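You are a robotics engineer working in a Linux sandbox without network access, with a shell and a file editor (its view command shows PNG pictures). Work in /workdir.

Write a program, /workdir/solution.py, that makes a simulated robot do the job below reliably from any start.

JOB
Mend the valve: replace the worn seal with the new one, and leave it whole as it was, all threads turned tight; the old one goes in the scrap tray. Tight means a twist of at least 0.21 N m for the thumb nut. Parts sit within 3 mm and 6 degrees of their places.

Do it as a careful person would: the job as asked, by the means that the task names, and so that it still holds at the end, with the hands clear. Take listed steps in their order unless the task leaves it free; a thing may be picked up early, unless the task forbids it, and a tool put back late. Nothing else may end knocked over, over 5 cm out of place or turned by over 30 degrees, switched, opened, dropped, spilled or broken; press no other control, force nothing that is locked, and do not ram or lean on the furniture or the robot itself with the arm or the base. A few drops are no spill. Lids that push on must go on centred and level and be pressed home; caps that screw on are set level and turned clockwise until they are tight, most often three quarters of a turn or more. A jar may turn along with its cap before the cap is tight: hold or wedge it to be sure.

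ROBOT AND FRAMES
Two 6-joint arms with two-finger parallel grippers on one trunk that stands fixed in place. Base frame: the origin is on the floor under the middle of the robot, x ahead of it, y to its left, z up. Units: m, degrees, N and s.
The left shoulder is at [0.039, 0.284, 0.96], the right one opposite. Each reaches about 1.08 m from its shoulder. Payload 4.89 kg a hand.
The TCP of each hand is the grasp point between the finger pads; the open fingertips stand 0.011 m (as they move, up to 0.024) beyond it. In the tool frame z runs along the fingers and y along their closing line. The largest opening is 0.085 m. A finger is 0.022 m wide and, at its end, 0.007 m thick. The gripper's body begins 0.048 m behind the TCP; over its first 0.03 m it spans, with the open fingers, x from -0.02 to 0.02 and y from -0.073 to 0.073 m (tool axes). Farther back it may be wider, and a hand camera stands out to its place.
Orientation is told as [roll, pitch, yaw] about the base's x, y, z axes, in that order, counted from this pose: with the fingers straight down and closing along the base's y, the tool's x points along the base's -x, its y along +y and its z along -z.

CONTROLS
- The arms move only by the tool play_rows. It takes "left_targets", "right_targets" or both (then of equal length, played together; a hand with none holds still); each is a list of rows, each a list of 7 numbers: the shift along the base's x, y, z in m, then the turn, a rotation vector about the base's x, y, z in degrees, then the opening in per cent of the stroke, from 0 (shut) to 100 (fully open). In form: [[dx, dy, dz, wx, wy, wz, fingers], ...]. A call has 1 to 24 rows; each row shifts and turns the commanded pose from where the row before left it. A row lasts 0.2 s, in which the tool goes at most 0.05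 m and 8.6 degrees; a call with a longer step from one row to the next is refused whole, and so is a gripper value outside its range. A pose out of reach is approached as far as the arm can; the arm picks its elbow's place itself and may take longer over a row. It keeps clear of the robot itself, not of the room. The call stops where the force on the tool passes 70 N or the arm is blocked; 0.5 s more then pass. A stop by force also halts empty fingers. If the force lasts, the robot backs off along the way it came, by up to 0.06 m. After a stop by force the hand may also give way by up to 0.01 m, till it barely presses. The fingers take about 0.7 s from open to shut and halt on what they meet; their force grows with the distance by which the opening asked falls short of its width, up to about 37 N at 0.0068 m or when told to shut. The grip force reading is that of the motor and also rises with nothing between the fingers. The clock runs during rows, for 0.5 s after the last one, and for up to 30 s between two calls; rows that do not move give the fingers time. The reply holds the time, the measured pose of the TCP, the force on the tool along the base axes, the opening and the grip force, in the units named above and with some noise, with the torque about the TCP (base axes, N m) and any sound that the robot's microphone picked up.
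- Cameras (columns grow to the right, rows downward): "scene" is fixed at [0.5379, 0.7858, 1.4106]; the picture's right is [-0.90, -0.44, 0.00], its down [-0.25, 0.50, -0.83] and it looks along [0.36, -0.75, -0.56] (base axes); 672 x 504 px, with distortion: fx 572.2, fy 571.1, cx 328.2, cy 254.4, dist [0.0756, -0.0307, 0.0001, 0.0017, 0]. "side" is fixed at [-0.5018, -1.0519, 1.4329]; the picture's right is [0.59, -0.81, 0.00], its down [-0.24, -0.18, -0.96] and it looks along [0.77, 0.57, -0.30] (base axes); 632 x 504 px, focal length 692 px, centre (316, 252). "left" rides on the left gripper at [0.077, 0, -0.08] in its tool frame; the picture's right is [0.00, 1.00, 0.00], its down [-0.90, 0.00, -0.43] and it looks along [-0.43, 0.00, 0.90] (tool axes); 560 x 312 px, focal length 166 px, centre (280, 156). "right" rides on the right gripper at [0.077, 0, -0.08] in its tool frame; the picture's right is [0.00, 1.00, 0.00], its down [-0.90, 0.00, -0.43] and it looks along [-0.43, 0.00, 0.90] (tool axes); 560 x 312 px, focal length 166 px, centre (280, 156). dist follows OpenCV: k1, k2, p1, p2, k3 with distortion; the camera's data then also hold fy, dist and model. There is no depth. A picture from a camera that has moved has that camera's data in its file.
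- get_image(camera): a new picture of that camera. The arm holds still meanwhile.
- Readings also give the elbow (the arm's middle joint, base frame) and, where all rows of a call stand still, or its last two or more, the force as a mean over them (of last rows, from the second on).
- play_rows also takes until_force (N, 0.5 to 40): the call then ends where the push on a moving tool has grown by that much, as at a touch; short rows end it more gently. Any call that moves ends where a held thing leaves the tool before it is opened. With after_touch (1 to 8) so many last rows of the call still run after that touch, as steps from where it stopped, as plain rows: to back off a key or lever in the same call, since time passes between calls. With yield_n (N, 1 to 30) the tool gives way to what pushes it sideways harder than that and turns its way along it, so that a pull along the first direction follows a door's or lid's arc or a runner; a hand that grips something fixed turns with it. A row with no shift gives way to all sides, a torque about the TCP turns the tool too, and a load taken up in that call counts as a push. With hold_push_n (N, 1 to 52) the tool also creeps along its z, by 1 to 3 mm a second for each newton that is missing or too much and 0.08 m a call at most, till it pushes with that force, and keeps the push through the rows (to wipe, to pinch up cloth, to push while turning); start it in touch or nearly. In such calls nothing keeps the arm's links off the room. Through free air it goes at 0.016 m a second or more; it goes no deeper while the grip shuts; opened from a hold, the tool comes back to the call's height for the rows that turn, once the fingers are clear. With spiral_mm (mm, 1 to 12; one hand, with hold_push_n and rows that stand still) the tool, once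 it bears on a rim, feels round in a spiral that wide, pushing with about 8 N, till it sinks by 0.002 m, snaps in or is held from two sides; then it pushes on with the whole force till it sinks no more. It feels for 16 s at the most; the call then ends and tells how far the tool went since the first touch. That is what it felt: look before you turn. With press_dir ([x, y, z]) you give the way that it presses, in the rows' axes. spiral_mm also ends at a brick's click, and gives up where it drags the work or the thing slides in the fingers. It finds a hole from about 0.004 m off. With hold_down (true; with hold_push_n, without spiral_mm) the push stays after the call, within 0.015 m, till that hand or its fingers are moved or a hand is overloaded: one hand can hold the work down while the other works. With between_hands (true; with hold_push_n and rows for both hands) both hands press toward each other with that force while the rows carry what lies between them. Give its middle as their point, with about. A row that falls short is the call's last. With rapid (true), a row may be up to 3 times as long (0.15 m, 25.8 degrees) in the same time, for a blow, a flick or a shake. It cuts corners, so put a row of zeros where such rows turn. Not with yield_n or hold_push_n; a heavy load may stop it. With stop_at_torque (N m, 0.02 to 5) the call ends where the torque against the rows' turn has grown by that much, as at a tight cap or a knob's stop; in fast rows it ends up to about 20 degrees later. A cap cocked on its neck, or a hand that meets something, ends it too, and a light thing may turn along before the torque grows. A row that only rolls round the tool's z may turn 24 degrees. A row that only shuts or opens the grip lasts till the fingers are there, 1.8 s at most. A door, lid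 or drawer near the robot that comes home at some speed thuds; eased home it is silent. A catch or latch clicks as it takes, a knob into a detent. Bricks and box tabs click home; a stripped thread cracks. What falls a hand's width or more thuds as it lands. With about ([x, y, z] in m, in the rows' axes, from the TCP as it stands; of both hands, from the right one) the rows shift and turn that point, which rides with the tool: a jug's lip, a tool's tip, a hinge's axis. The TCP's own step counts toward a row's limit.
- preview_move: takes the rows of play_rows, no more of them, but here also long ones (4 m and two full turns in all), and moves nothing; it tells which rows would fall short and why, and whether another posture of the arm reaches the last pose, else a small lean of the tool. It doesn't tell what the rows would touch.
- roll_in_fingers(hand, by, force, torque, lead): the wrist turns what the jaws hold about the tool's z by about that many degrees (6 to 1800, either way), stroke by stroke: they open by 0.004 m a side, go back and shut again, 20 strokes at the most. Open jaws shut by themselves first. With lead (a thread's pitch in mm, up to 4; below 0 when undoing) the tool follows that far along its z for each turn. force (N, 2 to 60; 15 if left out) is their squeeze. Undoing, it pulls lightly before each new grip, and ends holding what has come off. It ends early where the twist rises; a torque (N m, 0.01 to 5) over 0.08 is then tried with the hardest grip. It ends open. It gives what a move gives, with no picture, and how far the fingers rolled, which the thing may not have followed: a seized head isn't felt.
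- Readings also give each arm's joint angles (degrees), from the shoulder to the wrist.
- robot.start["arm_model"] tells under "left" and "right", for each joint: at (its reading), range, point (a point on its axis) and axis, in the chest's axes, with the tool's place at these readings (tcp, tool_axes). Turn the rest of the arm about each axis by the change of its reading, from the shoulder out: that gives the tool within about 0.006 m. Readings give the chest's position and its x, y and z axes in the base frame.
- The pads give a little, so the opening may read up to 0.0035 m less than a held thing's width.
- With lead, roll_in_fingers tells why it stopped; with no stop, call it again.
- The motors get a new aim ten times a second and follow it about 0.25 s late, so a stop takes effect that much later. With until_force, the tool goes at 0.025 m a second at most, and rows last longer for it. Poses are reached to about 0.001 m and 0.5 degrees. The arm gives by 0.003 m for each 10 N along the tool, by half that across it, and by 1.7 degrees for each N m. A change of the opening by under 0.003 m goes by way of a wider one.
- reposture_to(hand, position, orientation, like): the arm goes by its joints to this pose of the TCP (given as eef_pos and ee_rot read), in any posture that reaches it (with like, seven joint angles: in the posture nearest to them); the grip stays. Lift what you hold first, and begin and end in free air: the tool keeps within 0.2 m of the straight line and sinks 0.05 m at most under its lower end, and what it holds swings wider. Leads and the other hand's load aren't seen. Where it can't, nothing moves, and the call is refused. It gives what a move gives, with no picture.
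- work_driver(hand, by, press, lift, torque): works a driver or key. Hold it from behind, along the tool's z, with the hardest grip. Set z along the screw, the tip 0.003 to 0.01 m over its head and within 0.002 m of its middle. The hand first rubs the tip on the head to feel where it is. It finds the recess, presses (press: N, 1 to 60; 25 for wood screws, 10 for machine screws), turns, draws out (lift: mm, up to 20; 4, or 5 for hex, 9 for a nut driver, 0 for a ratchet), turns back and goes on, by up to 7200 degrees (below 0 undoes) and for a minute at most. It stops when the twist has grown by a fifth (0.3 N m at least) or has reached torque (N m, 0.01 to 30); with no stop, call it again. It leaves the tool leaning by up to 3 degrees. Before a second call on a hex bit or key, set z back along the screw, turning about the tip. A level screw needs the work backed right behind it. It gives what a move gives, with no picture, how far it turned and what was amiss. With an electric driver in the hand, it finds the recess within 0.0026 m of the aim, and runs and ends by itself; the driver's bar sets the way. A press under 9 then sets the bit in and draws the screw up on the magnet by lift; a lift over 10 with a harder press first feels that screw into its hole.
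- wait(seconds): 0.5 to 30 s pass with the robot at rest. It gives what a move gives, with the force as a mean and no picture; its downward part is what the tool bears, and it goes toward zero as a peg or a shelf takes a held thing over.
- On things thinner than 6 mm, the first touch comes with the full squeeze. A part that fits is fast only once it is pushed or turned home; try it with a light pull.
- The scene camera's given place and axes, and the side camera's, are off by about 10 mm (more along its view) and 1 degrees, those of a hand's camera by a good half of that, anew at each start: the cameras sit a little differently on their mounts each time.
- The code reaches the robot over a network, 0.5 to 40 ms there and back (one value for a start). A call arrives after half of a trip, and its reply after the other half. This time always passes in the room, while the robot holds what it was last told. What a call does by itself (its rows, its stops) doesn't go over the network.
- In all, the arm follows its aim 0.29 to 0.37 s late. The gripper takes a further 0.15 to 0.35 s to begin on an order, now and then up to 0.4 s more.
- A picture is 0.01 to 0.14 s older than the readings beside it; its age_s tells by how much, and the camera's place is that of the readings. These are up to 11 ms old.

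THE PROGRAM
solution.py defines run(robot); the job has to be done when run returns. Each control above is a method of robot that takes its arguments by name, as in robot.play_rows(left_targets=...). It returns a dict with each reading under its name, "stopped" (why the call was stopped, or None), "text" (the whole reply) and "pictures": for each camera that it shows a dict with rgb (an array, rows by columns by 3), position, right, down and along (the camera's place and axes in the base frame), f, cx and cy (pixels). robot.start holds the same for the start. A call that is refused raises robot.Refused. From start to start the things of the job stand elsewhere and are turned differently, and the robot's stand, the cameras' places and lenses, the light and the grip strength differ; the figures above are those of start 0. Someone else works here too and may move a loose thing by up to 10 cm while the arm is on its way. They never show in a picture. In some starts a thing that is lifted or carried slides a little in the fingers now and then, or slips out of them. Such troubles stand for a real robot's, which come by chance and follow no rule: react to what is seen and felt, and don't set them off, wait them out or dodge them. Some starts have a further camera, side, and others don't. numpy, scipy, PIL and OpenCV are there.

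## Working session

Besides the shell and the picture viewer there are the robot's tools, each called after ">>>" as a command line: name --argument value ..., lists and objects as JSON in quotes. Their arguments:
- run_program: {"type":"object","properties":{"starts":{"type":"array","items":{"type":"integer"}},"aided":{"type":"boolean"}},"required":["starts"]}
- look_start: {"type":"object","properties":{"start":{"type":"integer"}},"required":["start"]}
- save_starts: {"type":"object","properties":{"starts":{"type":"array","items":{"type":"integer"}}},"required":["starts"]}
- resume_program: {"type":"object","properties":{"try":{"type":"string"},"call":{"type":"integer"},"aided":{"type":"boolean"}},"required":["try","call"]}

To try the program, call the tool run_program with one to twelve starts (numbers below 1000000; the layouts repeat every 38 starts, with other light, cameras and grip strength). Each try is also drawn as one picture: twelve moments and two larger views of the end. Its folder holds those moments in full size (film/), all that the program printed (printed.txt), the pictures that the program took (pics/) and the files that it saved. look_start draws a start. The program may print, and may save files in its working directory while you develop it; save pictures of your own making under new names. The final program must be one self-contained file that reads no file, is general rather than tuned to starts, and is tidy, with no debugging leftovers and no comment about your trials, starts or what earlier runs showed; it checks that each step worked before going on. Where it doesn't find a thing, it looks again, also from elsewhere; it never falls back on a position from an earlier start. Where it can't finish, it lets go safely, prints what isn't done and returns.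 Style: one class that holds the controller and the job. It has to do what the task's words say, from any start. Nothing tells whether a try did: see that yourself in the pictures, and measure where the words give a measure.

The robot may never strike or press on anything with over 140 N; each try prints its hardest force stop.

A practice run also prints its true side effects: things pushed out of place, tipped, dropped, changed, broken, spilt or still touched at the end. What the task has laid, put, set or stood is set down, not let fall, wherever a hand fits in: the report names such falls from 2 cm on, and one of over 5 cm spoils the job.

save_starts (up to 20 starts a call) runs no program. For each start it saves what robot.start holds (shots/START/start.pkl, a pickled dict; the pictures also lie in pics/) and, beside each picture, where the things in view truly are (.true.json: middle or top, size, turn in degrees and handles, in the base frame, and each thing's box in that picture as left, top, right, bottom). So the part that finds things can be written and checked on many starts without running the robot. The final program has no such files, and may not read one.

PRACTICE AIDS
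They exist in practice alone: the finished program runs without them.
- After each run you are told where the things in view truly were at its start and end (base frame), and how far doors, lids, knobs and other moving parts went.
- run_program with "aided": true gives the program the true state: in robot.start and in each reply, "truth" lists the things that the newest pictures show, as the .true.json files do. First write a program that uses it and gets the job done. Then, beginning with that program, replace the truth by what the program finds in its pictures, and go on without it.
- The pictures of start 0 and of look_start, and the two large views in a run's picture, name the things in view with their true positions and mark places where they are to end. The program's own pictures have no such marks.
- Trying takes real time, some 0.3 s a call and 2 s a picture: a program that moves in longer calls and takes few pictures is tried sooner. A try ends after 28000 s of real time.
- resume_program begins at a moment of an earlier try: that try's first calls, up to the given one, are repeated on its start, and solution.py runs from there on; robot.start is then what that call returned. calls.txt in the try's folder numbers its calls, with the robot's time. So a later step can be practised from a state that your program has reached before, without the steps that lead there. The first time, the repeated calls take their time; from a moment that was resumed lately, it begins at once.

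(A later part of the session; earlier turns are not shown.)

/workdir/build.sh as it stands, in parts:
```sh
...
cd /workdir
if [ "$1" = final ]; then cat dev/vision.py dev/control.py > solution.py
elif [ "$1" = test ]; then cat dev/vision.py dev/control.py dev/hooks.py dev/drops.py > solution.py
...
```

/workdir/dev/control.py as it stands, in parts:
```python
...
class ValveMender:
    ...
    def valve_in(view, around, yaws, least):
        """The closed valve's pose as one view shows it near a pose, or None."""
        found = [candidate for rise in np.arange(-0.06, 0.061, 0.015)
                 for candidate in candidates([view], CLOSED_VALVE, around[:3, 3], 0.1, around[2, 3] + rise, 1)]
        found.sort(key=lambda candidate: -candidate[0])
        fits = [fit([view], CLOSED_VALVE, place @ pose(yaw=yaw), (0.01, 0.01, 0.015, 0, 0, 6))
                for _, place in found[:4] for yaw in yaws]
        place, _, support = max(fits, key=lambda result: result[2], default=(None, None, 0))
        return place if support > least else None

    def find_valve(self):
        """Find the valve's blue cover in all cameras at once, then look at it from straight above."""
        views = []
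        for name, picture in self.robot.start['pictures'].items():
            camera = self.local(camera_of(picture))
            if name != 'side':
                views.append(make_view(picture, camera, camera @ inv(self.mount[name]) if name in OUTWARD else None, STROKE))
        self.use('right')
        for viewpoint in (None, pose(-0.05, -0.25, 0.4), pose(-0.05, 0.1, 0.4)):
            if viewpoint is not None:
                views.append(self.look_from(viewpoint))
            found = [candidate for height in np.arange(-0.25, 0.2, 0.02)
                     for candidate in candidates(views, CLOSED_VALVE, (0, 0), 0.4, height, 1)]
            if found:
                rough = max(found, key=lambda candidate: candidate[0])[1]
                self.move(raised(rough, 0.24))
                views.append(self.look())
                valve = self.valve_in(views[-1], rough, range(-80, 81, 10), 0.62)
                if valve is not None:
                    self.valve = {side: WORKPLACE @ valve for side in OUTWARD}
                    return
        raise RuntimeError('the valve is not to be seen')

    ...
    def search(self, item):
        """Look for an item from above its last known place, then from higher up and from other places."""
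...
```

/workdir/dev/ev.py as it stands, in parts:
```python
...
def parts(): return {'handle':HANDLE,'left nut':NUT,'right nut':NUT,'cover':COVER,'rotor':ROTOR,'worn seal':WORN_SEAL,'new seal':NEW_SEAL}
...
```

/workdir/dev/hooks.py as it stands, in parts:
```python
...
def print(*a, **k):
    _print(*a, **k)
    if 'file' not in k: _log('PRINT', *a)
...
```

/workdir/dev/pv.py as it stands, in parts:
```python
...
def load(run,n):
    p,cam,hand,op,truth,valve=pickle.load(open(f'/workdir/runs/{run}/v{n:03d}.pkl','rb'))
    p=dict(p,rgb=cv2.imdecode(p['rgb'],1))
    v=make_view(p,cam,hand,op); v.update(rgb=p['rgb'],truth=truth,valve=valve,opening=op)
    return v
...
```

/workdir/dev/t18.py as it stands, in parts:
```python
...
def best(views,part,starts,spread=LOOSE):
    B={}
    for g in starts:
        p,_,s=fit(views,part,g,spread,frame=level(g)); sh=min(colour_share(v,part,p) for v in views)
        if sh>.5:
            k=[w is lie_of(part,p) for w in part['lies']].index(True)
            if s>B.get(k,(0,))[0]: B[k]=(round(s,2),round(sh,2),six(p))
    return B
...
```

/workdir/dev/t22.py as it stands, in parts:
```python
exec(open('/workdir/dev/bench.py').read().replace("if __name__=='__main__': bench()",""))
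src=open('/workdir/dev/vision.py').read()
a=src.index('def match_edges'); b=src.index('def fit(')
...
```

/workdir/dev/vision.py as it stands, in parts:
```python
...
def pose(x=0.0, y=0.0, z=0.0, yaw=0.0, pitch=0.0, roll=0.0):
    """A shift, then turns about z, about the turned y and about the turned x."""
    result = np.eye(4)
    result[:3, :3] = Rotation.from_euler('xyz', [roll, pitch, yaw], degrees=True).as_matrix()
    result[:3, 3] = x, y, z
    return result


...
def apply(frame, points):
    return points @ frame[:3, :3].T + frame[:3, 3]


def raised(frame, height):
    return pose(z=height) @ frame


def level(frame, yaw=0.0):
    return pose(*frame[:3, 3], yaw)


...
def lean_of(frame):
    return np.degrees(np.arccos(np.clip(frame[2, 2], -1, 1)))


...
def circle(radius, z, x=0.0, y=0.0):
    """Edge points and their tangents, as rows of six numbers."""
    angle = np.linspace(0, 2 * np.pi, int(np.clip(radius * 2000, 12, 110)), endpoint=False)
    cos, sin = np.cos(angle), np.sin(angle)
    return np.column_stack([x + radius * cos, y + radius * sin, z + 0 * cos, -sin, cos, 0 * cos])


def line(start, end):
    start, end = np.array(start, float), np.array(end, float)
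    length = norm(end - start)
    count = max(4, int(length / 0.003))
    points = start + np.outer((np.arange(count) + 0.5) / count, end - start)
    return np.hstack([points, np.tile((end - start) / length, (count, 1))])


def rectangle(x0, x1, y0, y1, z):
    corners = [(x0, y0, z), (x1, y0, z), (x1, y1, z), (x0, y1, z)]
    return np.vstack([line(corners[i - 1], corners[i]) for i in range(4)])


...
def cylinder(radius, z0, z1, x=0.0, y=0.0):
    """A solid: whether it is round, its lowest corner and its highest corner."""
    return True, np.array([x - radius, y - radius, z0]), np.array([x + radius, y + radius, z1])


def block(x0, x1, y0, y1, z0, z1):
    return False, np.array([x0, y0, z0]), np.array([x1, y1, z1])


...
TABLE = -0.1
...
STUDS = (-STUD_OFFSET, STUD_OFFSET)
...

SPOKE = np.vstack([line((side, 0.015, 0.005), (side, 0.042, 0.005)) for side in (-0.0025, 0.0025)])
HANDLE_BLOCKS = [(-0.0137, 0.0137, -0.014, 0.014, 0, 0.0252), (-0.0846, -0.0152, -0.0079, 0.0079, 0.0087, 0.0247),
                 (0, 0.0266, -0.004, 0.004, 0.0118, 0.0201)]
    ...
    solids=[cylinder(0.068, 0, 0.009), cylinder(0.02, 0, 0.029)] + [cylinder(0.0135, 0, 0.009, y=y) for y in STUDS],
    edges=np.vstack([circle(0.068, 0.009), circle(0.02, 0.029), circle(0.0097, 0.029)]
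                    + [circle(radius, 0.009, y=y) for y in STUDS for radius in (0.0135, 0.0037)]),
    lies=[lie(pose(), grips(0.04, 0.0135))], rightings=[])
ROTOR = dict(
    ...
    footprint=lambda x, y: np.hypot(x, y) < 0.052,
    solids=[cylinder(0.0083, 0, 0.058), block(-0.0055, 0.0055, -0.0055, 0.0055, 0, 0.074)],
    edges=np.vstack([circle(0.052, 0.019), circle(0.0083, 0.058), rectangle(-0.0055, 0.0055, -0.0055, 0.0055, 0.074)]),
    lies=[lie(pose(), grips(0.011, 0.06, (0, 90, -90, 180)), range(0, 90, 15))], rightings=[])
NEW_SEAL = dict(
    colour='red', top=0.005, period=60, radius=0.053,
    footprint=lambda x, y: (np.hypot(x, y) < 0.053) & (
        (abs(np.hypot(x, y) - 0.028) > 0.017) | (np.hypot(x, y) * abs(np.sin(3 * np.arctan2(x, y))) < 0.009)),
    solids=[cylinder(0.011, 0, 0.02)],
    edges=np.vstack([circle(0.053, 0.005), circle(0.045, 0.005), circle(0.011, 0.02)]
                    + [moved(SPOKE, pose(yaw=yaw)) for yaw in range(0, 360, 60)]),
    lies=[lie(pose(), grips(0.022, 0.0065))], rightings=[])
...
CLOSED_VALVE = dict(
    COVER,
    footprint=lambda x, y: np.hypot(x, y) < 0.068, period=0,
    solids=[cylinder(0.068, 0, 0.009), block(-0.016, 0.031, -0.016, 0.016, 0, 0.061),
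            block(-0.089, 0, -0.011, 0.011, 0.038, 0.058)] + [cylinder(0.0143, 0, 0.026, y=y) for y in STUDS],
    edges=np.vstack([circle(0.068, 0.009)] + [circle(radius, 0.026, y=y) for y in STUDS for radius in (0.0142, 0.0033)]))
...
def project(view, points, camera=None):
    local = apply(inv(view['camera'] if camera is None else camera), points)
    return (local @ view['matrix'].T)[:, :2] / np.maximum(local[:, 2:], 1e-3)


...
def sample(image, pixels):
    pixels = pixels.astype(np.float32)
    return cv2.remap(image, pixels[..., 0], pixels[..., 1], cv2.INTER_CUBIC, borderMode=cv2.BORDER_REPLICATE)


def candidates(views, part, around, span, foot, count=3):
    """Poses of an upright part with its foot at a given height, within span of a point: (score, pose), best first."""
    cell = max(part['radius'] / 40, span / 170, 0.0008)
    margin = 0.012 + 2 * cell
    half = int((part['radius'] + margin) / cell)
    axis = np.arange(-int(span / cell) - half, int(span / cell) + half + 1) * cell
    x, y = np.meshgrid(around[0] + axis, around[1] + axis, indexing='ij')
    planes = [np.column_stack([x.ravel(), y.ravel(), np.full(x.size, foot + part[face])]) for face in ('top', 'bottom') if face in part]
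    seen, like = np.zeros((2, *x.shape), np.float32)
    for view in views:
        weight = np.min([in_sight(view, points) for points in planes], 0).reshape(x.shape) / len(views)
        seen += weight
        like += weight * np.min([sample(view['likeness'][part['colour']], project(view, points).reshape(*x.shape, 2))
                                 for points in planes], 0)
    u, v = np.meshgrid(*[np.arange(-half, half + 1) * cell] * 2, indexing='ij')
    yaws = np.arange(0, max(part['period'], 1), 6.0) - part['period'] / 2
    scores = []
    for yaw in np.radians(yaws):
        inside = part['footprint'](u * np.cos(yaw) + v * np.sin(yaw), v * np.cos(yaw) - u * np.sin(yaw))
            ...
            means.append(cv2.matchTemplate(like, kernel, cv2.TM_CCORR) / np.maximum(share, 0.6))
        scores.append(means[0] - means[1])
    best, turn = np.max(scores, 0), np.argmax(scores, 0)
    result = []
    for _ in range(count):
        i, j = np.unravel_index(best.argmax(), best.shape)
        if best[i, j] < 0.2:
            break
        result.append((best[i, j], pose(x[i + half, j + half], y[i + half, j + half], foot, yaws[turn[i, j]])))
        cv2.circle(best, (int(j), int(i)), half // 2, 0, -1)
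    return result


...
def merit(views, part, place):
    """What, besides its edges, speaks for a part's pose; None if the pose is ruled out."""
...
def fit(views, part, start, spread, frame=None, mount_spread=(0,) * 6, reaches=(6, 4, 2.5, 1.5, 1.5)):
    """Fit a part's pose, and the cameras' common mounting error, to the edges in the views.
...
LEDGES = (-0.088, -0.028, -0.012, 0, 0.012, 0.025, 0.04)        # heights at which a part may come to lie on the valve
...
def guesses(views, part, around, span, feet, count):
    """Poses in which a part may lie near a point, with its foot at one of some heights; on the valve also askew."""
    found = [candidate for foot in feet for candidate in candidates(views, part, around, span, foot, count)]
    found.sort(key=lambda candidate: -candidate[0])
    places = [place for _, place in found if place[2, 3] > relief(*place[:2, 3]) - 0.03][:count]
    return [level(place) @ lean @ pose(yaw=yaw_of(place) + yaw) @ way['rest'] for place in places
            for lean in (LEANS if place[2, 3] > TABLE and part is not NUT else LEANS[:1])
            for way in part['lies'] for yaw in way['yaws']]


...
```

View /workdir/v1.png

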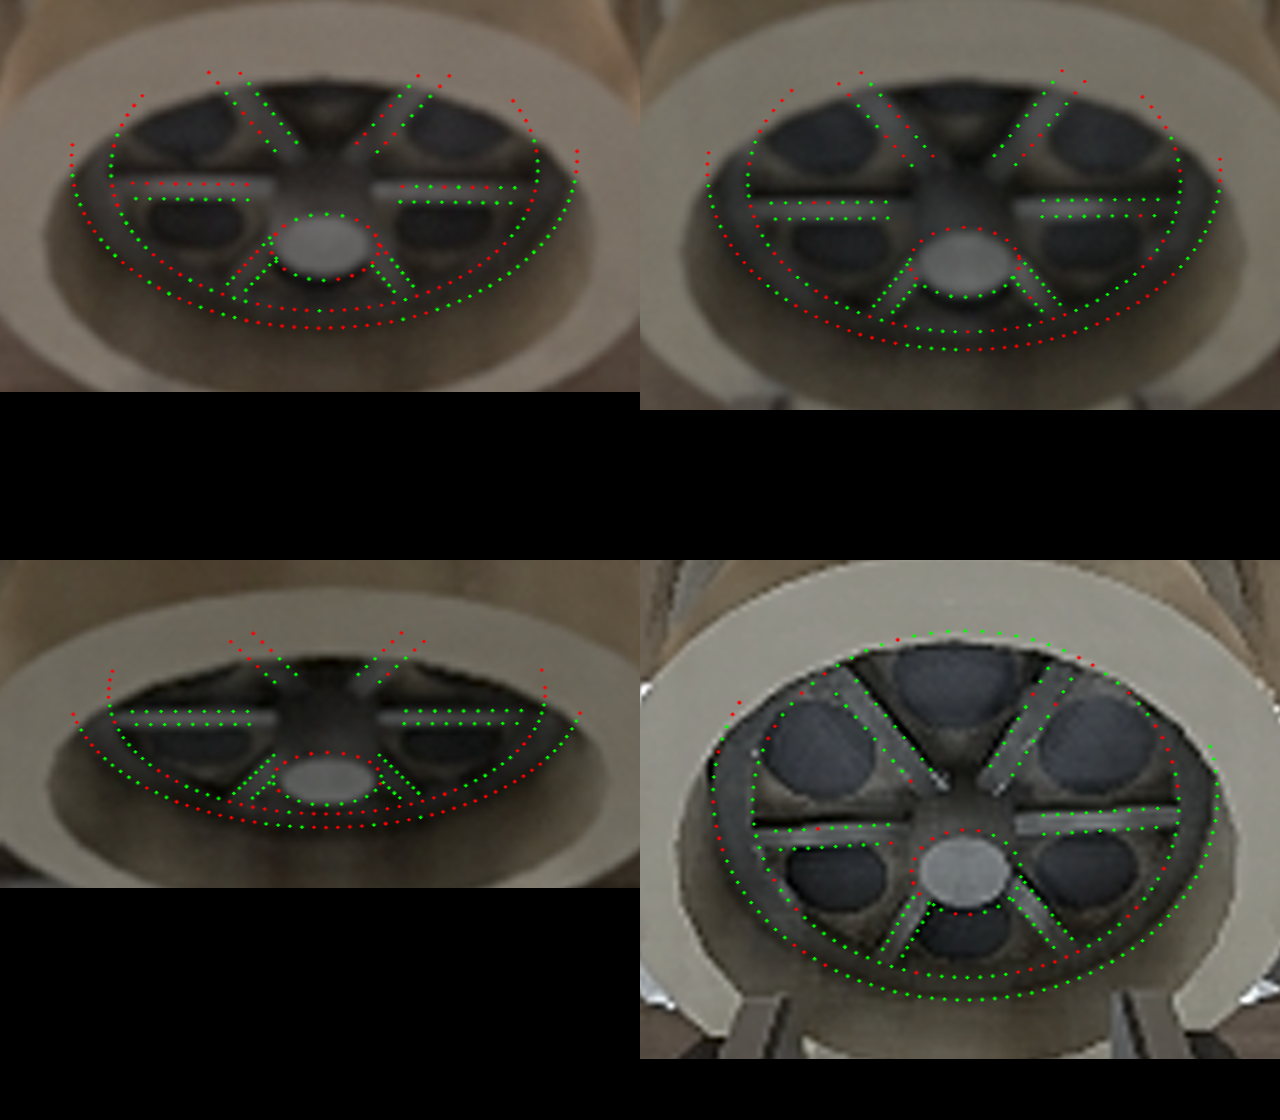

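```bash
cd /workdir; python - <<'E'
p='dev/vision.py'; s=open(p).read()
def rep(a,b):
    global s
    assert s.count(a)==1,(s.count(a),a)
    s=s.replace(a,b)
rep('''def candidates(views, part, around, span, foot, count=3):
    """Poses of an upright part with its foot at a given height, within span of a point: (score, pose), best first."""
    cell = max(part['radius'] / 40, span / 170, 0.0008)
''','''def candidates(views, part, plane, span, count=1, fineness=40):
    """Poses of a part that stands on a plane, within span of the plane's origin: (score, pose), best first."""
    cell = max(part['radius'] / fineness, span / 170, 0.0008)
''')
rep('''    x, y = np.meshgrid(around[0] + axis, around[1] + axis, indexing='ij')
    planes = [np.column_stack([x.ravel(), y.ravel(), np.full(x.size, foot + part[face])]) for face in ('top', 'bottom') if face in part]
''','''    x, y = np.meshgrid(axis, axis, indexing='ij')
    faces = [apply(plane, np.column_stack([x.ravel(), y.ravel(), np.full(x.size, part[face])])) for face in ('top', 'bottom') if face in part]
''')
rep("for points in planes], 0).reshape","for points in faces], 0).reshape")
rep("                                 for points in planes], 0)","                                 for points in faces], 0)")
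rep("result.append((best[i, j], pose(x[i + half, j + half], y[i + half, j + half], foot, yaws[turn[i, j]])))","result.append((best[i, j], plane @ pose(axis[i + half], axis[j + half], 0, yaws[turn[i, j]])))")
rep("candidates(views, part, around, span, foot, count)]","candidates(views, part, pose(*around[:2], foot), span, count)]")
rep('''SPOKE = np.vstack([line((side, 0.015, 0.005), (side, 0.042, 0.005)) for side in (-0.0025, 0.0025)])
''','''SPOKE = np.vstack([line((side, 0.015, z), (side, 0.042, z)) for side in (-0.0025, 0.0025) for z in (0, 0.005)])
''')
rep('''    edges=np.vstack([circle(0.068, 0.009), circle(0.02, 0.029), circle(0.0097, 0.029)]
                    + [circle(radius, 0.009, y=y) for y in STUDS for radius in (0.0135, 0.0037)]),
''','''    edges=np.vstack([circle(0.068, 0), circle(0.068, 0.009), circle(0.02, 0.029), circle(0.0097, 0), circle(0.0097, 0.029)]
                    + [circle(radius, z, y=y) for y in STUDS for radius in (0.0135, 0.0037) for z in (0, 0.009)]),
''')
rep('''    solids=[cylinder(0.0083, 0, 0.058), block(-0.0055, 0.0055, -0.0055, 0.0055, 0, 0.074)],
    edges=np.vstack([circle(0.052, 0.019), circle(0.0083, 0.058), rectangle(-0.0055, 0.0055, -0.0055, 0.0055, 0.074)]),
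''','''    solids=[cylinder(0.052, 0, 0.019), cylinder(0.0083, 0, 0.058), block(-0.0055, 0.0055, -0.0055, 0.0055, 0, 0.074)],
    edges=np.vstack([circle(0.012, 0), circle(0.052, 0), circle(0.052, 0.019), circle(0.0083, 0.058),
                     rectangle(-0.0045, 0.0045, -0.0045, 0.0045, 0.0745)]),
''')
rep('''    solids=[cylinder(0.011, 0, 0.02)],
    edges=np.vstack([circle(0.053, 0.005), circle(0.045, 0.005), circle(0.011, 0.02)]
''','''    solids=[cylinder(0.053, 0, 0.005), cylinder(0.011, 0, 0.02)],
    edges=np.vstack([circle(radius, z) for radius in (0.045, 0.053) for z in (0, 0.005)] + [circle(0.011, 0.02)]
''')
open(p,'w').write(s)
p='dev/control.py'; s=open(p).read()
rep('''        found = [candidate for rise in np.arange(-0.06, 0.061, 0.015)
                 for candidate in candidates([view], CLOSED_VALVE, around[:3, 3], 0.1, around[2, 3] + rise, 1)]
''','''        found = [candidate for rise in np.arange(-0.06, 0.061, 0.015)
                 for candidate in candidates([view], CLOSED_VALVE, raised(level(around), rise), 0.1)]
''')
rep("candidates(views, CLOSED_VALVE, (0, 0), 0.4, height, 1)]","candidates(views, CLOSED_VALVE, pose(z=height), 0.4)]")
open(p,'w').write(s)
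E
cat > dev/t43.py <<'E'
exec(open('/workdir/dev/ev.py').read())
def landings():
    L=[]
    for f in sorted(glob.glob('/workdir/runs/020_*/log.txt')):
        for l in open(f):
            m=re.search(r'LANDED (.*) from .* at \[(.*)\] yaw (.*) tilt (.*) view (\d+)',l)
            if m:
                c=np.array(m.group(2).split(),float)/1000
                if c[2]>-.2: L.append((f.split('/')[-2],int(m.group(5)),m.group(1),c,float(m.group(4))))
    return L
CZ={'cover':.0145,'rotor':.0375,'worn seal':.01}
if __name__=='__main__':
  for run,n,name,c,tilt in landings():
    part=parts()[name]; v=load(run,n-1)
    C=[x for x in candidates([v],part,pose(*v['camera'][:2,3]*[0,1]+[.03,0],TABLE),.25,6)]
    C2=sorted([x for f in LEDGES for x in candidates([v],part,pose(z=f),.13,3)],key=lambda x:-x[0])[:6]
    f=lambda C:[(round(float(s),2),int(1000*norm(p[:2,3]-c[:2]))) for s,p in C]
    print(run,n,name,tilt,f(C)[:4],'|',f(C2)[:4])
E
python dev/t43.py
```

```text
020_start0 28 rotor 8.0 [(0.84, 3), (0.32, 203), (0.31, 31), (0.28, 29)] | [(0.56, 144), (0.51, 125), (0.48, 111), (0.47, 112)]
020_start0 31 worn seal 75.0 [(0.27, 27)] | [(0.28, 22), (0.28, 14), (0.26, 22), (0.24, 21)]
020_start1 29 rotor 131.0 [(0.74, 17), (0.38, 293), (0.38, 28), (0.35, 40)] | [(0.64, 227), (0.59, 212), (0.56, 199), (0.51, 290)]
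020_start1 32 worn seal 62.0 [(0.3, 26), (0.28, 322), (0.28, 361), (0.26, 292)] | [(0.34, 223), (0.33, 246), (0.33, 199), (0.31, 20)]
020_start10 28 rotor 129.0 [(0.53, 8), (0.45, 23), (0.35, 31), (0.31, 304)] | [(0.59, 244), (0.56, 229), (0.54, 220), (0.48, 209)]
020_start10 31 worn seal 0.0 [(0.2, 52)] | [(0.47, 0), (0.46, 9), (0.37, 7), (0.33, 22)]
020_start11 29 rotor 7.0 [(0.82, 6), (0.41, 295), (0.38, 208), (0.36, 263)] | [(0.6, 148), (0.57, 210), (0.56, 131), (0.52, 119)]
020_start11 32 worn seal 173.0 [(0.64, 1), (0.31, 57), (0.29, 325), (0.27, 55)] | [(0.22, 158), (0.22, 135), (0.21, 203), (0.21, 185)]
020_start12 25 cover 180.0 [(0.62, 15), (0.35, 38), (0.32, 49), (0.27, 69)] | []
020_start12 28 rotor 131.0 [(0.63, 19), (0.51, 18), (0.33, 286), (0.29, 260)] | [(0.59, 230), (0.55, 215), (0.53, 201), (0.49, 193)]
020_start12 31 worn seal 0.0 [(0.23, 44), (0.2, 82)] | [(0.55, 0), (0.46, 7), (0.45, 6), (0.3, 160)]
020_start2 25 cover 6.0 [(0.76, 4), (0.33, 58), (0.32, 51)] | [(0.46, 26), (0.35, 38), (0.31, 46), (0.28, 50)]
020_start2 28 rotor 0.0 [(0.93, 0), (0.28, 220), (0.28, 145), (0.28, 32)] | [(0.49, 128), (0.49, 112), (0.48, 157), (0.46, 141)]
020_start2 31 worn seal 70.0 [(0.31, 25), (0.24, 191), (0.23, 65)] | [(0.33, 20), (0.31, 13), (0.24, 7), (0.24, 18)]
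020_start3 28 rotor 9.0 [(0.79, 7), (0.39, 178), (0.36, 163), (0.34, 24)] | [(0.86, 5), (0.64, 166), (0.6, 48), (0.59, 157)]
020_start3 31 worn seal 180.0 [(0.72, 1), (0.28, 56), (0.26, 57), (0.26, 55)] | [(0.28, 332), (0.27, 55), (0.26, 54), (0.23, 113)]
020_start4 28 rotor 0.0 [(0.85, 1), (0.58, 410), (0.39, 333), (0.37, 371)] | [(0.63, 311), (0.59, 294), (0.55, 282), (0.52, 372)]
020_start4 31 worn seal 0.0 [(0.21, 48)] | [(0.59, 0), (0.49, 7), (0.45, 8), (0.33, 17)]
020_start6 28 rotor 131.0 [(0.68, 23), (0.41, 311), (0.38, 30), (0.36, 43)] | [(0.64, 199), (0.59, 183), (0.55, 170), (0.51, 267)]
020_start6 31 worn seal 0.0 [(0.31, 181), (0.28, 174), (0.27, 189), (0.27, 163)] | [(0.53, 0), (0.49, 10), (0.43, 7), (0.33, 23)]
020_start7 25 cover 180.0 [(0.68, 2), (0.33, 53), (0.26, 56), (0.26, 51)] | []
020_start7 28 rotor 129.0 [(0.51, 9), (0.44, 22), (0.38, 30), (0.34, 332)] | [(0.55, 273), (0.52, 257), (0.49, 247), (0.47, 333)]
020_start7 31 worn seal 62.0 [(0.27, 239), (0.27, 16), (0.23, 83)] | [(0.26, 235), (0.26, 12), (0.25, 43), (0.25, 210)]
020_start9 28 rotor 90.0 [(0.41, 5), (0.38, 37), (0.34, 268), (0.32, 252)] | [(0.63, 207), (0.6, 193), (0.57, 182), (0.52, 175)]
020_start9 31 worn seal 178.0 [(0.73, 4), (0.26, 53), (0.26, 183), (0.26, 184)] | [(0.27, 148), (0.27, 156), (0.27, 187), (0.27, 164)]
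```

```bash
cd /workdir; cat > dev/t44.py <<'E'
exec(open('/workdir/dev/t43.py').read().split("if __name__")[0])
def slant(lean,yaw): return pose(yaw=yaw,pitch=lean)@pose(yaw=-yaw)
SLANTS=[pose()]+[slant(lean,yaw) for lean,count in ((20,6),(40,12),(60,15),(80,18)) for yaw in np.arange(count)*360/count]
def tumbled(views,part,around,keep=10):
    found=[]
    for s in SLANTS:
        for depth in np.arange(-.048,.049,.012):
            plane=pose(*around)@s@pose(z=depth-part['top'])
            eyes=[apply(inv(plane),v['camera'][:3,3]) for v in views]
            if min(abs(e[2])/norm(e) for e in eyes)>.2:
                found+=candidates(views,part,plane,.04,1,20)
    found.sort(key=lambda c:-c[0])
    out=[]
    for _,p in found[:keep]:
        for z in (0,part['top']):
            out+=[p@pose(z=z),p@pose(z=z+part['top'],pitch=180)]
    return out,found
if __name__=='__main__':
  rng=np.random.default_rng(0)
  for run,n,name,c,tilt in landings():
    if tilt<30: continue
    part=parts()[name]; V=[load(run,n-1),load(run,n)]
    for views in (V[:1],V):
        t=time.time(); starts,found=tumbled(views,part,c+np.r_[rng.normal(0,.012,2),0]*1+[0,0,-.06-c[2]]); t1=time.time()
        R=[]
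        for s in starts:
            p,_,sup=fit(views,part,s,(.008,.008,.008,10,10,10),frame=level(s),reaches=(8,6,4,2.5,1.5,1.5)); m=merit(views,part,p)
            R.append((round(float(sup),2),m is not None,int(1000*norm(apply(p,np.array([0,0,CZ[name]]))-c)),int(lean_of(p))))
        R.sort(key=lambda r:-r[0]-r[1])
        good=[r for r in R if r[2]<7 and abs(r[3]-tilt)<8]; bad=[r for r in R if r not in good]
        print(run,name,tilt,len(views),'good',len(good),good[:1],'bad',bad[:2],'score %.2f %.1fs %.1fs'%(found[0][0],t1-t,time.time()-t1))
E
python dev/t44.py
```

```text
020_start0 worn seal 75.0 1 good 9 [(0.84, True, 1, 74)] bad [(0.84, True, 14, 105), (0.84, True, 15, 105)] score 0.41 9.3s 1.4s
020_start0 worn seal 75.0 2 good 4 [(0.84, True, 1, 74)] bad [(0.82, True, 15, 105), (0.82, True, 15, 105)] score 0.30 9.6s 2.5s
020_start1 rotor 131.0 1 good 4 [(0.93, True, 2, 130)] bad [(0.9, True, 10, 130), (0.8, True, 64, 49)] score 0.93 12.7s 1.0s
020_start1 rotor 131.0 2 good 10 [(0.92, True, 0, 130)] bad [(0.82, True, 56, 49), (0.82, True, 56, 49)] score 0.91 12.7s 1.9s
020_start1 worn seal 62.0 1 good 6 [(0.8, True, 0, 62)] bad [(0.82, True, 14, 117), (0.81, True, 14, 117)] score 0.62 9.3s 1.4s
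020_start1 worn seal 62.0 2 good 10 [(0.78, True, 0, 62)] bad [(0.79, True, 15, 117), (0.69, True, 16, 117)] score 0.53 9.3s 2.5s
020_start10 rotor 129.0 1 good 0 [] bad [(0.74, True, 8, 142), (0.72, True, 18, 147)] score 0.95 11.8s 0.9s
020_start10 rotor 129.0 2 good 1 [(0.92, True, 1, 129)] bad [(0.79, True, 57, 50), (0.66, True, 53, 36)] score 0.94 12.2s 1.9s
020_start11 worn seal 173.0 1 good 20 [(0.86, True, 1, 173)] bad [(0.84, True, 14, 8), (0.84, True, 14, 7)] score 0.77 9.5s 1.5s
020_start11 worn seal 173.0 2 good 20 [(0.85, True, 1, 172)] bad [(0.83, True, 14, 7), (0.83, True, 14, 7)] score 0.73 9.8s 3.0s
020_start12 cover 180.0 1 good 17 [(0.72, True, 1, 178)] bad [(0.61, True, 21, 0), (0.6, True, 23, 1)] score 0.94 18.2s 1.4s
020_start12 cover 180.0 2 good 20 [(0.72, True, 1, 179)] bad [(0.6, True, 20, 0), (0.6, True, 20, 0)] score 0.91 17.1s 2.6s
020_start12 rotor 131.0 1 good 1 [(0.87, True, 1, 130)] bad [(0.66, True, 5, 144), (0.65, True, 7, 146)] score 0.94 12.7s 1.0s
020_start12 rotor 131.0 2 good 18 [(0.81, True, 0, 131)] bad [(0.68, True, 56, 46), (0.67, True, 57, 45)] score 0.87 13.1s 1.9s
020_start2 worn seal 70.0 1 good 8 [(0.81, True, 1, 69)] bad [(0.81, True, 14, 110), (0.81, True, 14, 110)] score 0.55 9.3s 1.4s
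020_start2 worn seal 70.0 2 good 9 [(0.74, True, 2, 69)] bad [(0.73, True, 16, 110), (0.72, True, 16, 110)] score 0.37 8.9s 2.7s
020_start3 worn seal 180.0 1 good 14 [(0.71, True, 2, 175)] bad [(0.7, True, 15, 3), (0.7, True, 15, 3)] score 0.84 8.7s 1.4s
020_start3 worn seal 180.0 2 good 20 [(0.66, True, 0, 179)] bad [(0.64, True, 15, 0), (0.64, True, 15, 0)] score 0.82 9.3s 2.8s
020_start6 rotor 131.0 1 good 2 [(0.88, True, 2, 130)] bad [(0.8, True, 58, 49), (0.56, True, 41, 114)] score 0.92 12.9s 1.0s
020_start6 rotor 131.0 2 good 2 [(0.88, True, 1, 130)] bad [(0.78, True, 57, 49), (0.77, True, 57, 49)] score 0.77 12.4s 1.9s
020_start7 cover 180.0 1 good 19 [(0.84, True, 1, 179)] bad [(0.7, True, 21, 0), (0.7, True, 21, 0)] score 0.96 17.1s 1.4s
020_start7 cover 180.0 2 good 19 [(0.8, True, 1, 179)] bad [(0.66, True, 21, 0), (0.66, True, 21, 0)] score 0.95 16.0s 2.4s
020_start7 rotor 129.0 1 good 0 [] bad [(0.76, True, 7, 145), (0.76, True, 8, 146)] score 0.90 12.1s 1.0s
020_start7 rotor 129.0 2 good 0 [] bad [(0.61, True, 52, 37), (0.6, True, 53, 38)] score 0.89 12.2s 1.7s
020_start7 worn seal 62.0 1 good 6 [(0.78, True, 0, 61)] bad [(0.78, True, 14, 118), (0.78, True, 14, 118)] score 0.66 9.0s 1.4s
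020_start7 worn seal 62.0 2 good 4 [(0.79, True, 0, 61)] bad [(0.77, True, 14, 118), (0.77, True, 14, 118)] score 0.54 9.4s 2.4s
020_start9 rotor 90.0 1 good 1 [(0.69, True, 3, 90)] bad [(0.68, True, 57, 89), (0.58, True, 20, 92)] score 0.75 10.7s 0.9s
020_start9 rotor 90.0 2 good 1 [(0.75, True, 0, 90)] bad [(0.7, True, 56, 89), (0.41, True, 48, 75)] score 0.70 11.6s 1.6s
020_start9 worn seal 178.0 1 good 18 [(0.85, True, 1, 177)] bad [(0.82, True, 15, 1), (0.82, True, 16, 1)] score 0.81 7.8s 1.3s
020_start9 worn seal 178.0 2 good 20 [(0.84, True, 1, 177)] bad [(0.82, True, 16, 2), (0.82, True, 16, 2)] score 0.78 8.9s 2.6s
```

```bash
cd /workdir; cat > dev/t45.py <<'E'
exec(open('/workdir/dev/t43.py').read().split("if __name__")[0])
def slant(lean,yaw): return pose(yaw=yaw,pitch=lean)@pose(yaw=-yaw)
SLANTS=[pose()]+[slant(lean,yaw) for lean,count in ((20,6),(40,12),(60,15),(80,18)) for yaw in np.arange(count)*360/count]
def tumbled(views,part,around,keep=16):
    found=[]
    for s in SLANTS:
        facing=[v for v in views if abs(s[:3,2]@(v['camera'][:3,3]-around))>.2*norm(v['camera'][:3,3]-around)]
        c=[c for depth in np.arange(-.048,.049,.012) if facing for c in candidates(facing,part,pose(*around)@s@pose(z=depth-part['top']),.04,1,20)]
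        found+=sorted(c,key=lambda c:-c[0])[:1]
    found.sort(key=lambda c:-c[0])
    return [p@pose(z=part['top'])@flip@pose(z=-share*part['top']) for _,p in found[:keep] for flip in (pose(),pose(pitch=180)) for share in (.25,.75)],found
HUB=dict(NEW_SEAL,edges=circle(.011,.02))
if __name__=='__main__':
  rng=np.random.default_rng(0)
  for run,n,name,c,tilt in landings():
    if tilt<30 and 'seal' not in name or name=='cover': continue
    part=parts()[name]; V=[load(run,n-1),load(run,n)]
    for views in (V,):
        t=time.time(); starts,found=tumbled(views,part,c+np.r_[rng.normal(0,.012,2),0]*1+[0,0,(-.06-c[2])*(c[2]<-.02)]); t1=time.time()
        R=[]
        for s in starts:
            p,_,sup=fit(views,part,s,(.008,.008,.008,10,10,10),frame=level(s),reaches=(8,6,4,2.5,1.5,1.5)); m=merit(views,part,p)
            hub=fit(views,HUB,p,(.001,.001,.001,0,0,0),reaches=(2,1.5))[2] if 'seal' in name else 0
            R.append((round(float(sup),2),m is not None,int(1000*norm(apply(p,np.array([0,0,CZ[name]]))-c)),int(lean_of(p)),round(float(hub),2)))
        R.sort(key=lambda r:-r[0]-r[1])
        good=[r for r in R if r[2]<7 and abs(r[3]-tilt)<8]; bad=[r for r in R if r not in good]
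        print(run,name,tilt,len(views),'good',len(good),good[:1],'bad',bad[:2],'score %.2f %.1fs %.1fs'%(found[0][0],t1-t,time.time()-t1))
E
python dev/t45.py
```

```text
020_start0 worn seal 75.0 2 good 4 [(0.84, True, 1, 74, 0.67)] bad [(0.82, True, 15, 105, 0.0), (0.82, True, 15, 105, 0.0)] score 0.41 11.9s 4.3s
020_start1 rotor 131.0 2 good 10 [(0.93, True, 1, 130, 0.0)] bad [(0.82, True, 56, 49, 0.0), (0.82, True, 56, 49, 0.0)] score 0.92 15.6s 3.1s
020_start1 worn seal 62.0 2 good 4 [(0.78, True, 0, 62, 0.5)] bad [(0.79, True, 15, 117, 0.0), (0.63, True, 17, 114, 0.0)] score 0.51 12.0s 4.6s
020_start10 rotor 129.0 2 good 7 [(0.92, True, 1, 129, 0.0)] bad [(0.83, True, 57, 50, 0.0), (0.82, True, 57, 50, 0.0)] score 0.93 15.3s 2.7s
020_start10 worn seal 0.0 2 good 6 [(0.76, True, 0, 0, 0.57)] bad [(0.78, True, 14, 179, 0.0), (0.78, True, 14, 179, 0.0)] score 0.52 10.6s 4.6s
020_start11 worn seal 173.0 2 good 20 [(0.85, True, 0, 172, 0.0)] bad [(0.83, True, 14, 7, 0.53), (0.83, True, 14, 7, 0.52)] score 0.77 12.4s 5.3s
020_start12 rotor 131.0 2 good 17 [(0.81, True, 1, 131, 0.0)] bad [(0.72, True, 57, 49, 0.0), (0.71, True, 56, 49, 0.0)] score 0.88 16.5s 3.2s
020_start12 worn seal 0.0 2 good 7 [(0.75, True, 0, 0, 0.52)] bad [(0.76, True, 14, 179, 0.0), (0.76, True, 14, 179, 0.0)] score 0.55 12.6s 4.4s
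020_start2 worn seal 70.0 2 good 4 [(0.74, True, 2, 69, 0.59)] bad [(0.72, True, 16, 110, 0.0), (0.72, True, 16, 110, 0.0)] score 0.41 11.7s 4.7s
020_start3 worn seal 180.0 2 good 18 [(0.66, True, 0, 179, 0.0)] bad [(0.64, True, 15, 0, 0.39), (0.64, True, 15, 0, 0.4)] score 0.83 11.8s 5.0s
020_start4 worn seal 0.0 2 good 9 [(0.8, True, 0, 0, 0.61)] bad [(0.81, True, 14, 179, 0.0), (0.81, True, 14, 179, 0.0)] score 0.57 12.7s 5.2s
020_start6 rotor 131.0 2 good 4 [(0.87, True, 1, 130, 0.0)] bad [(0.78, True, 57, 49, 0.0), (0.77, True, 57, 49, 0.0)] score 0.76 18.0s 3.5s
020_start6 worn seal 0.0 2 good 6 [(0.77, True, 0, 0, 0.59)] bad [(0.79, True, 14, 179, 0.0), (0.79, True, 14, 179, 0.0)] score 0.54 12.9s 5.2s
020_start7 rotor 129.0 2 good 6 [(0.86, True, 1, 128, 0.0)] bad [(0.77, True, 57, 51, 0.0), (0.77, True, 57, 51, 0.0)] score 0.90 16.3s 3.3s
020_start7 worn seal 62.0 2 good 4 [(0.79, True, 0, 61, 0.54)] bad [(0.77, True, 14, 118, 0.0), (0.77, True, 14, 118, 0.0)] score 0.56 12.9s 5.1s
020_start9 rotor 90.0 2 good 2 [(0.75, True, 1, 90, 0.0)] bad [(0.7, True, 56, 89, 0.0), (0.42, True, 48, 76, 0.0)] score 0.75 17.1s 3.5s
020_start9 worn seal 178.0 2 good 17 [(0.84, True, 1, 177, 0.0)] bad [(0.82, True, 16, 2, 0.5), (0.82, True, 16, 2, 0.48)] score 0.77 12.9s 5.2s
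```

```bash
cd /workdir; cat > dev/t46.py <<'E'
exec(open('/workdir/dev/t45.py').read().split("if __name__")[0])
import os
if not os.path.exists('/workdir/t46.pkl'):
  D=[]
  for run,n,name,c,tilt in landings():
    if 'seal' not in name: continue
    part=parts()[name]; V=[load(run,n-1),load(run,n)]
    starts,found=tumbled(V,part,c,6)
    R=[fit(V,part,s,(.008,.008,.008,10,10,10),frame=level(s),reaches=(8,6,4,2.5,1.5,1.5)) for s in starts]
    R=[r for r in R if norm(apply(r[0],np.array([0,0,.01]))-c)<.006 and abs(lean_of(r[0])-tilt)<8]
    D.append((run,n,tilt,max(R,key=lambda r:r[2])[0]))
  pickle.dump(D,open('/workdir/t46.pkl','wb'))
for run,n,tilt,P in pickle.load(open('/workdir/t46.pkl','rb')):
    V=[load(run,n-1),load(run,n)]; out=[]
    for p in (P,P@pose(z=.005,pitch=180)):
        pts=apply(p,circle(.009,.019)[:,:3])
        col=[sample(v['likeness']['grey'],project(v,pts)[None]).mean() for v in V]
        body=apply(p,circle(.008,.0025)[:,:3])
        e=[fit(V,dict(NEW_SEAL,solids=[],edges=circle(r,.02)),p,(.0005,.0005,.0005,0,0,0),reaches=(2,1.5))[2] for r in (.0095,.0103)]
        t=[np.std(sample(v['tone'],project(v,apply(p,np.vstack([circle(r,.02)[:,:3] for r in (.004,.008)])))[None])[0].mean(1)) for v in V]
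        out.append(np.r_[col,e,t].round(2))
    print(run,tilt,*out)
E
python dev/t46.py
```

```text
Traceback (most recent call last):
  File "/workdir/dev/t46.py", line 1, in <module>
    exec(open('/workdir/dev/t45.py').read().split("if __name__")[0])
    ~~~~^^^^^^^^^^^^^^^^^^^^^^^^^^^^^^^^^^^^^^^^^^^^^^^^^^^^^^^^^^^^
  File "<string>", line 1
    exec(open('/workdir/dev/t43.py').read().split("
                                                  ^
SyntaxError: unterminated string literal (detected at line 1)
```

```bash
cd /workdir; sed -i '1s/split("if __name__")/split("\\nif __name__")/' dev/t46.py; python dev/t46.py
```

```text
020_start0 75.0 [1.02 0.77 0.78 0.62 0.53 1.9 ] [0.46 0.93 0.41 0.47 1.68 0.95]
020_start1 62.0 [0.96 0.92 0.83 0.66 0.29 1.02] [0.6  0.26 0.56 0.6  0.95 0.38]
020_start10 0.0 [1.   1.   0.63 0.44 0.18 0.1 ] [0.97 0.91 0.34 0.4  1.07 0.94]
020_start11 173.0 [1.   0.97 0.31 0.33 0.2  1.12] [1.   0.96 0.38 0.45 0.2  1.26]
020_start12 0.0 [1.   1.   0.69 0.53 0.15 0.14] [0.75 0.81 0.58 0.36 1.71 1.54]
020_start2 70.0 [1.   1.01 0.79 0.64 0.22 0.42] [0.66 0.35 0.29 0.29 1.08 1.31]
020_start3 180.0 [1.   1.   0.16 0.24 0.21 0.54] [1.01 0.96 0.32 0.39 0.36 0.71]
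020_start4 0.0 [1.01 0.93 0.55 0.61 0.35 0.21] [0.81 0.77 0.25 0.48 1.2  1.21]
020_start6 0.0 [1.   1.   0.74 0.49 0.23 0.11] [0.86 0.98 0.45 0.43 1.27 1.22]
020_start7 62.0 [1.01 0.95 0.86 0.67 0.32 1.05] [0.29 0.79 0.31 0.29 1.81 1.56]
020_start9 178.0 [0.98 0.99 0.31 0.39 1.18 0.83] [0.94 0.98 0.29 0.36 1.38 0.91]
```

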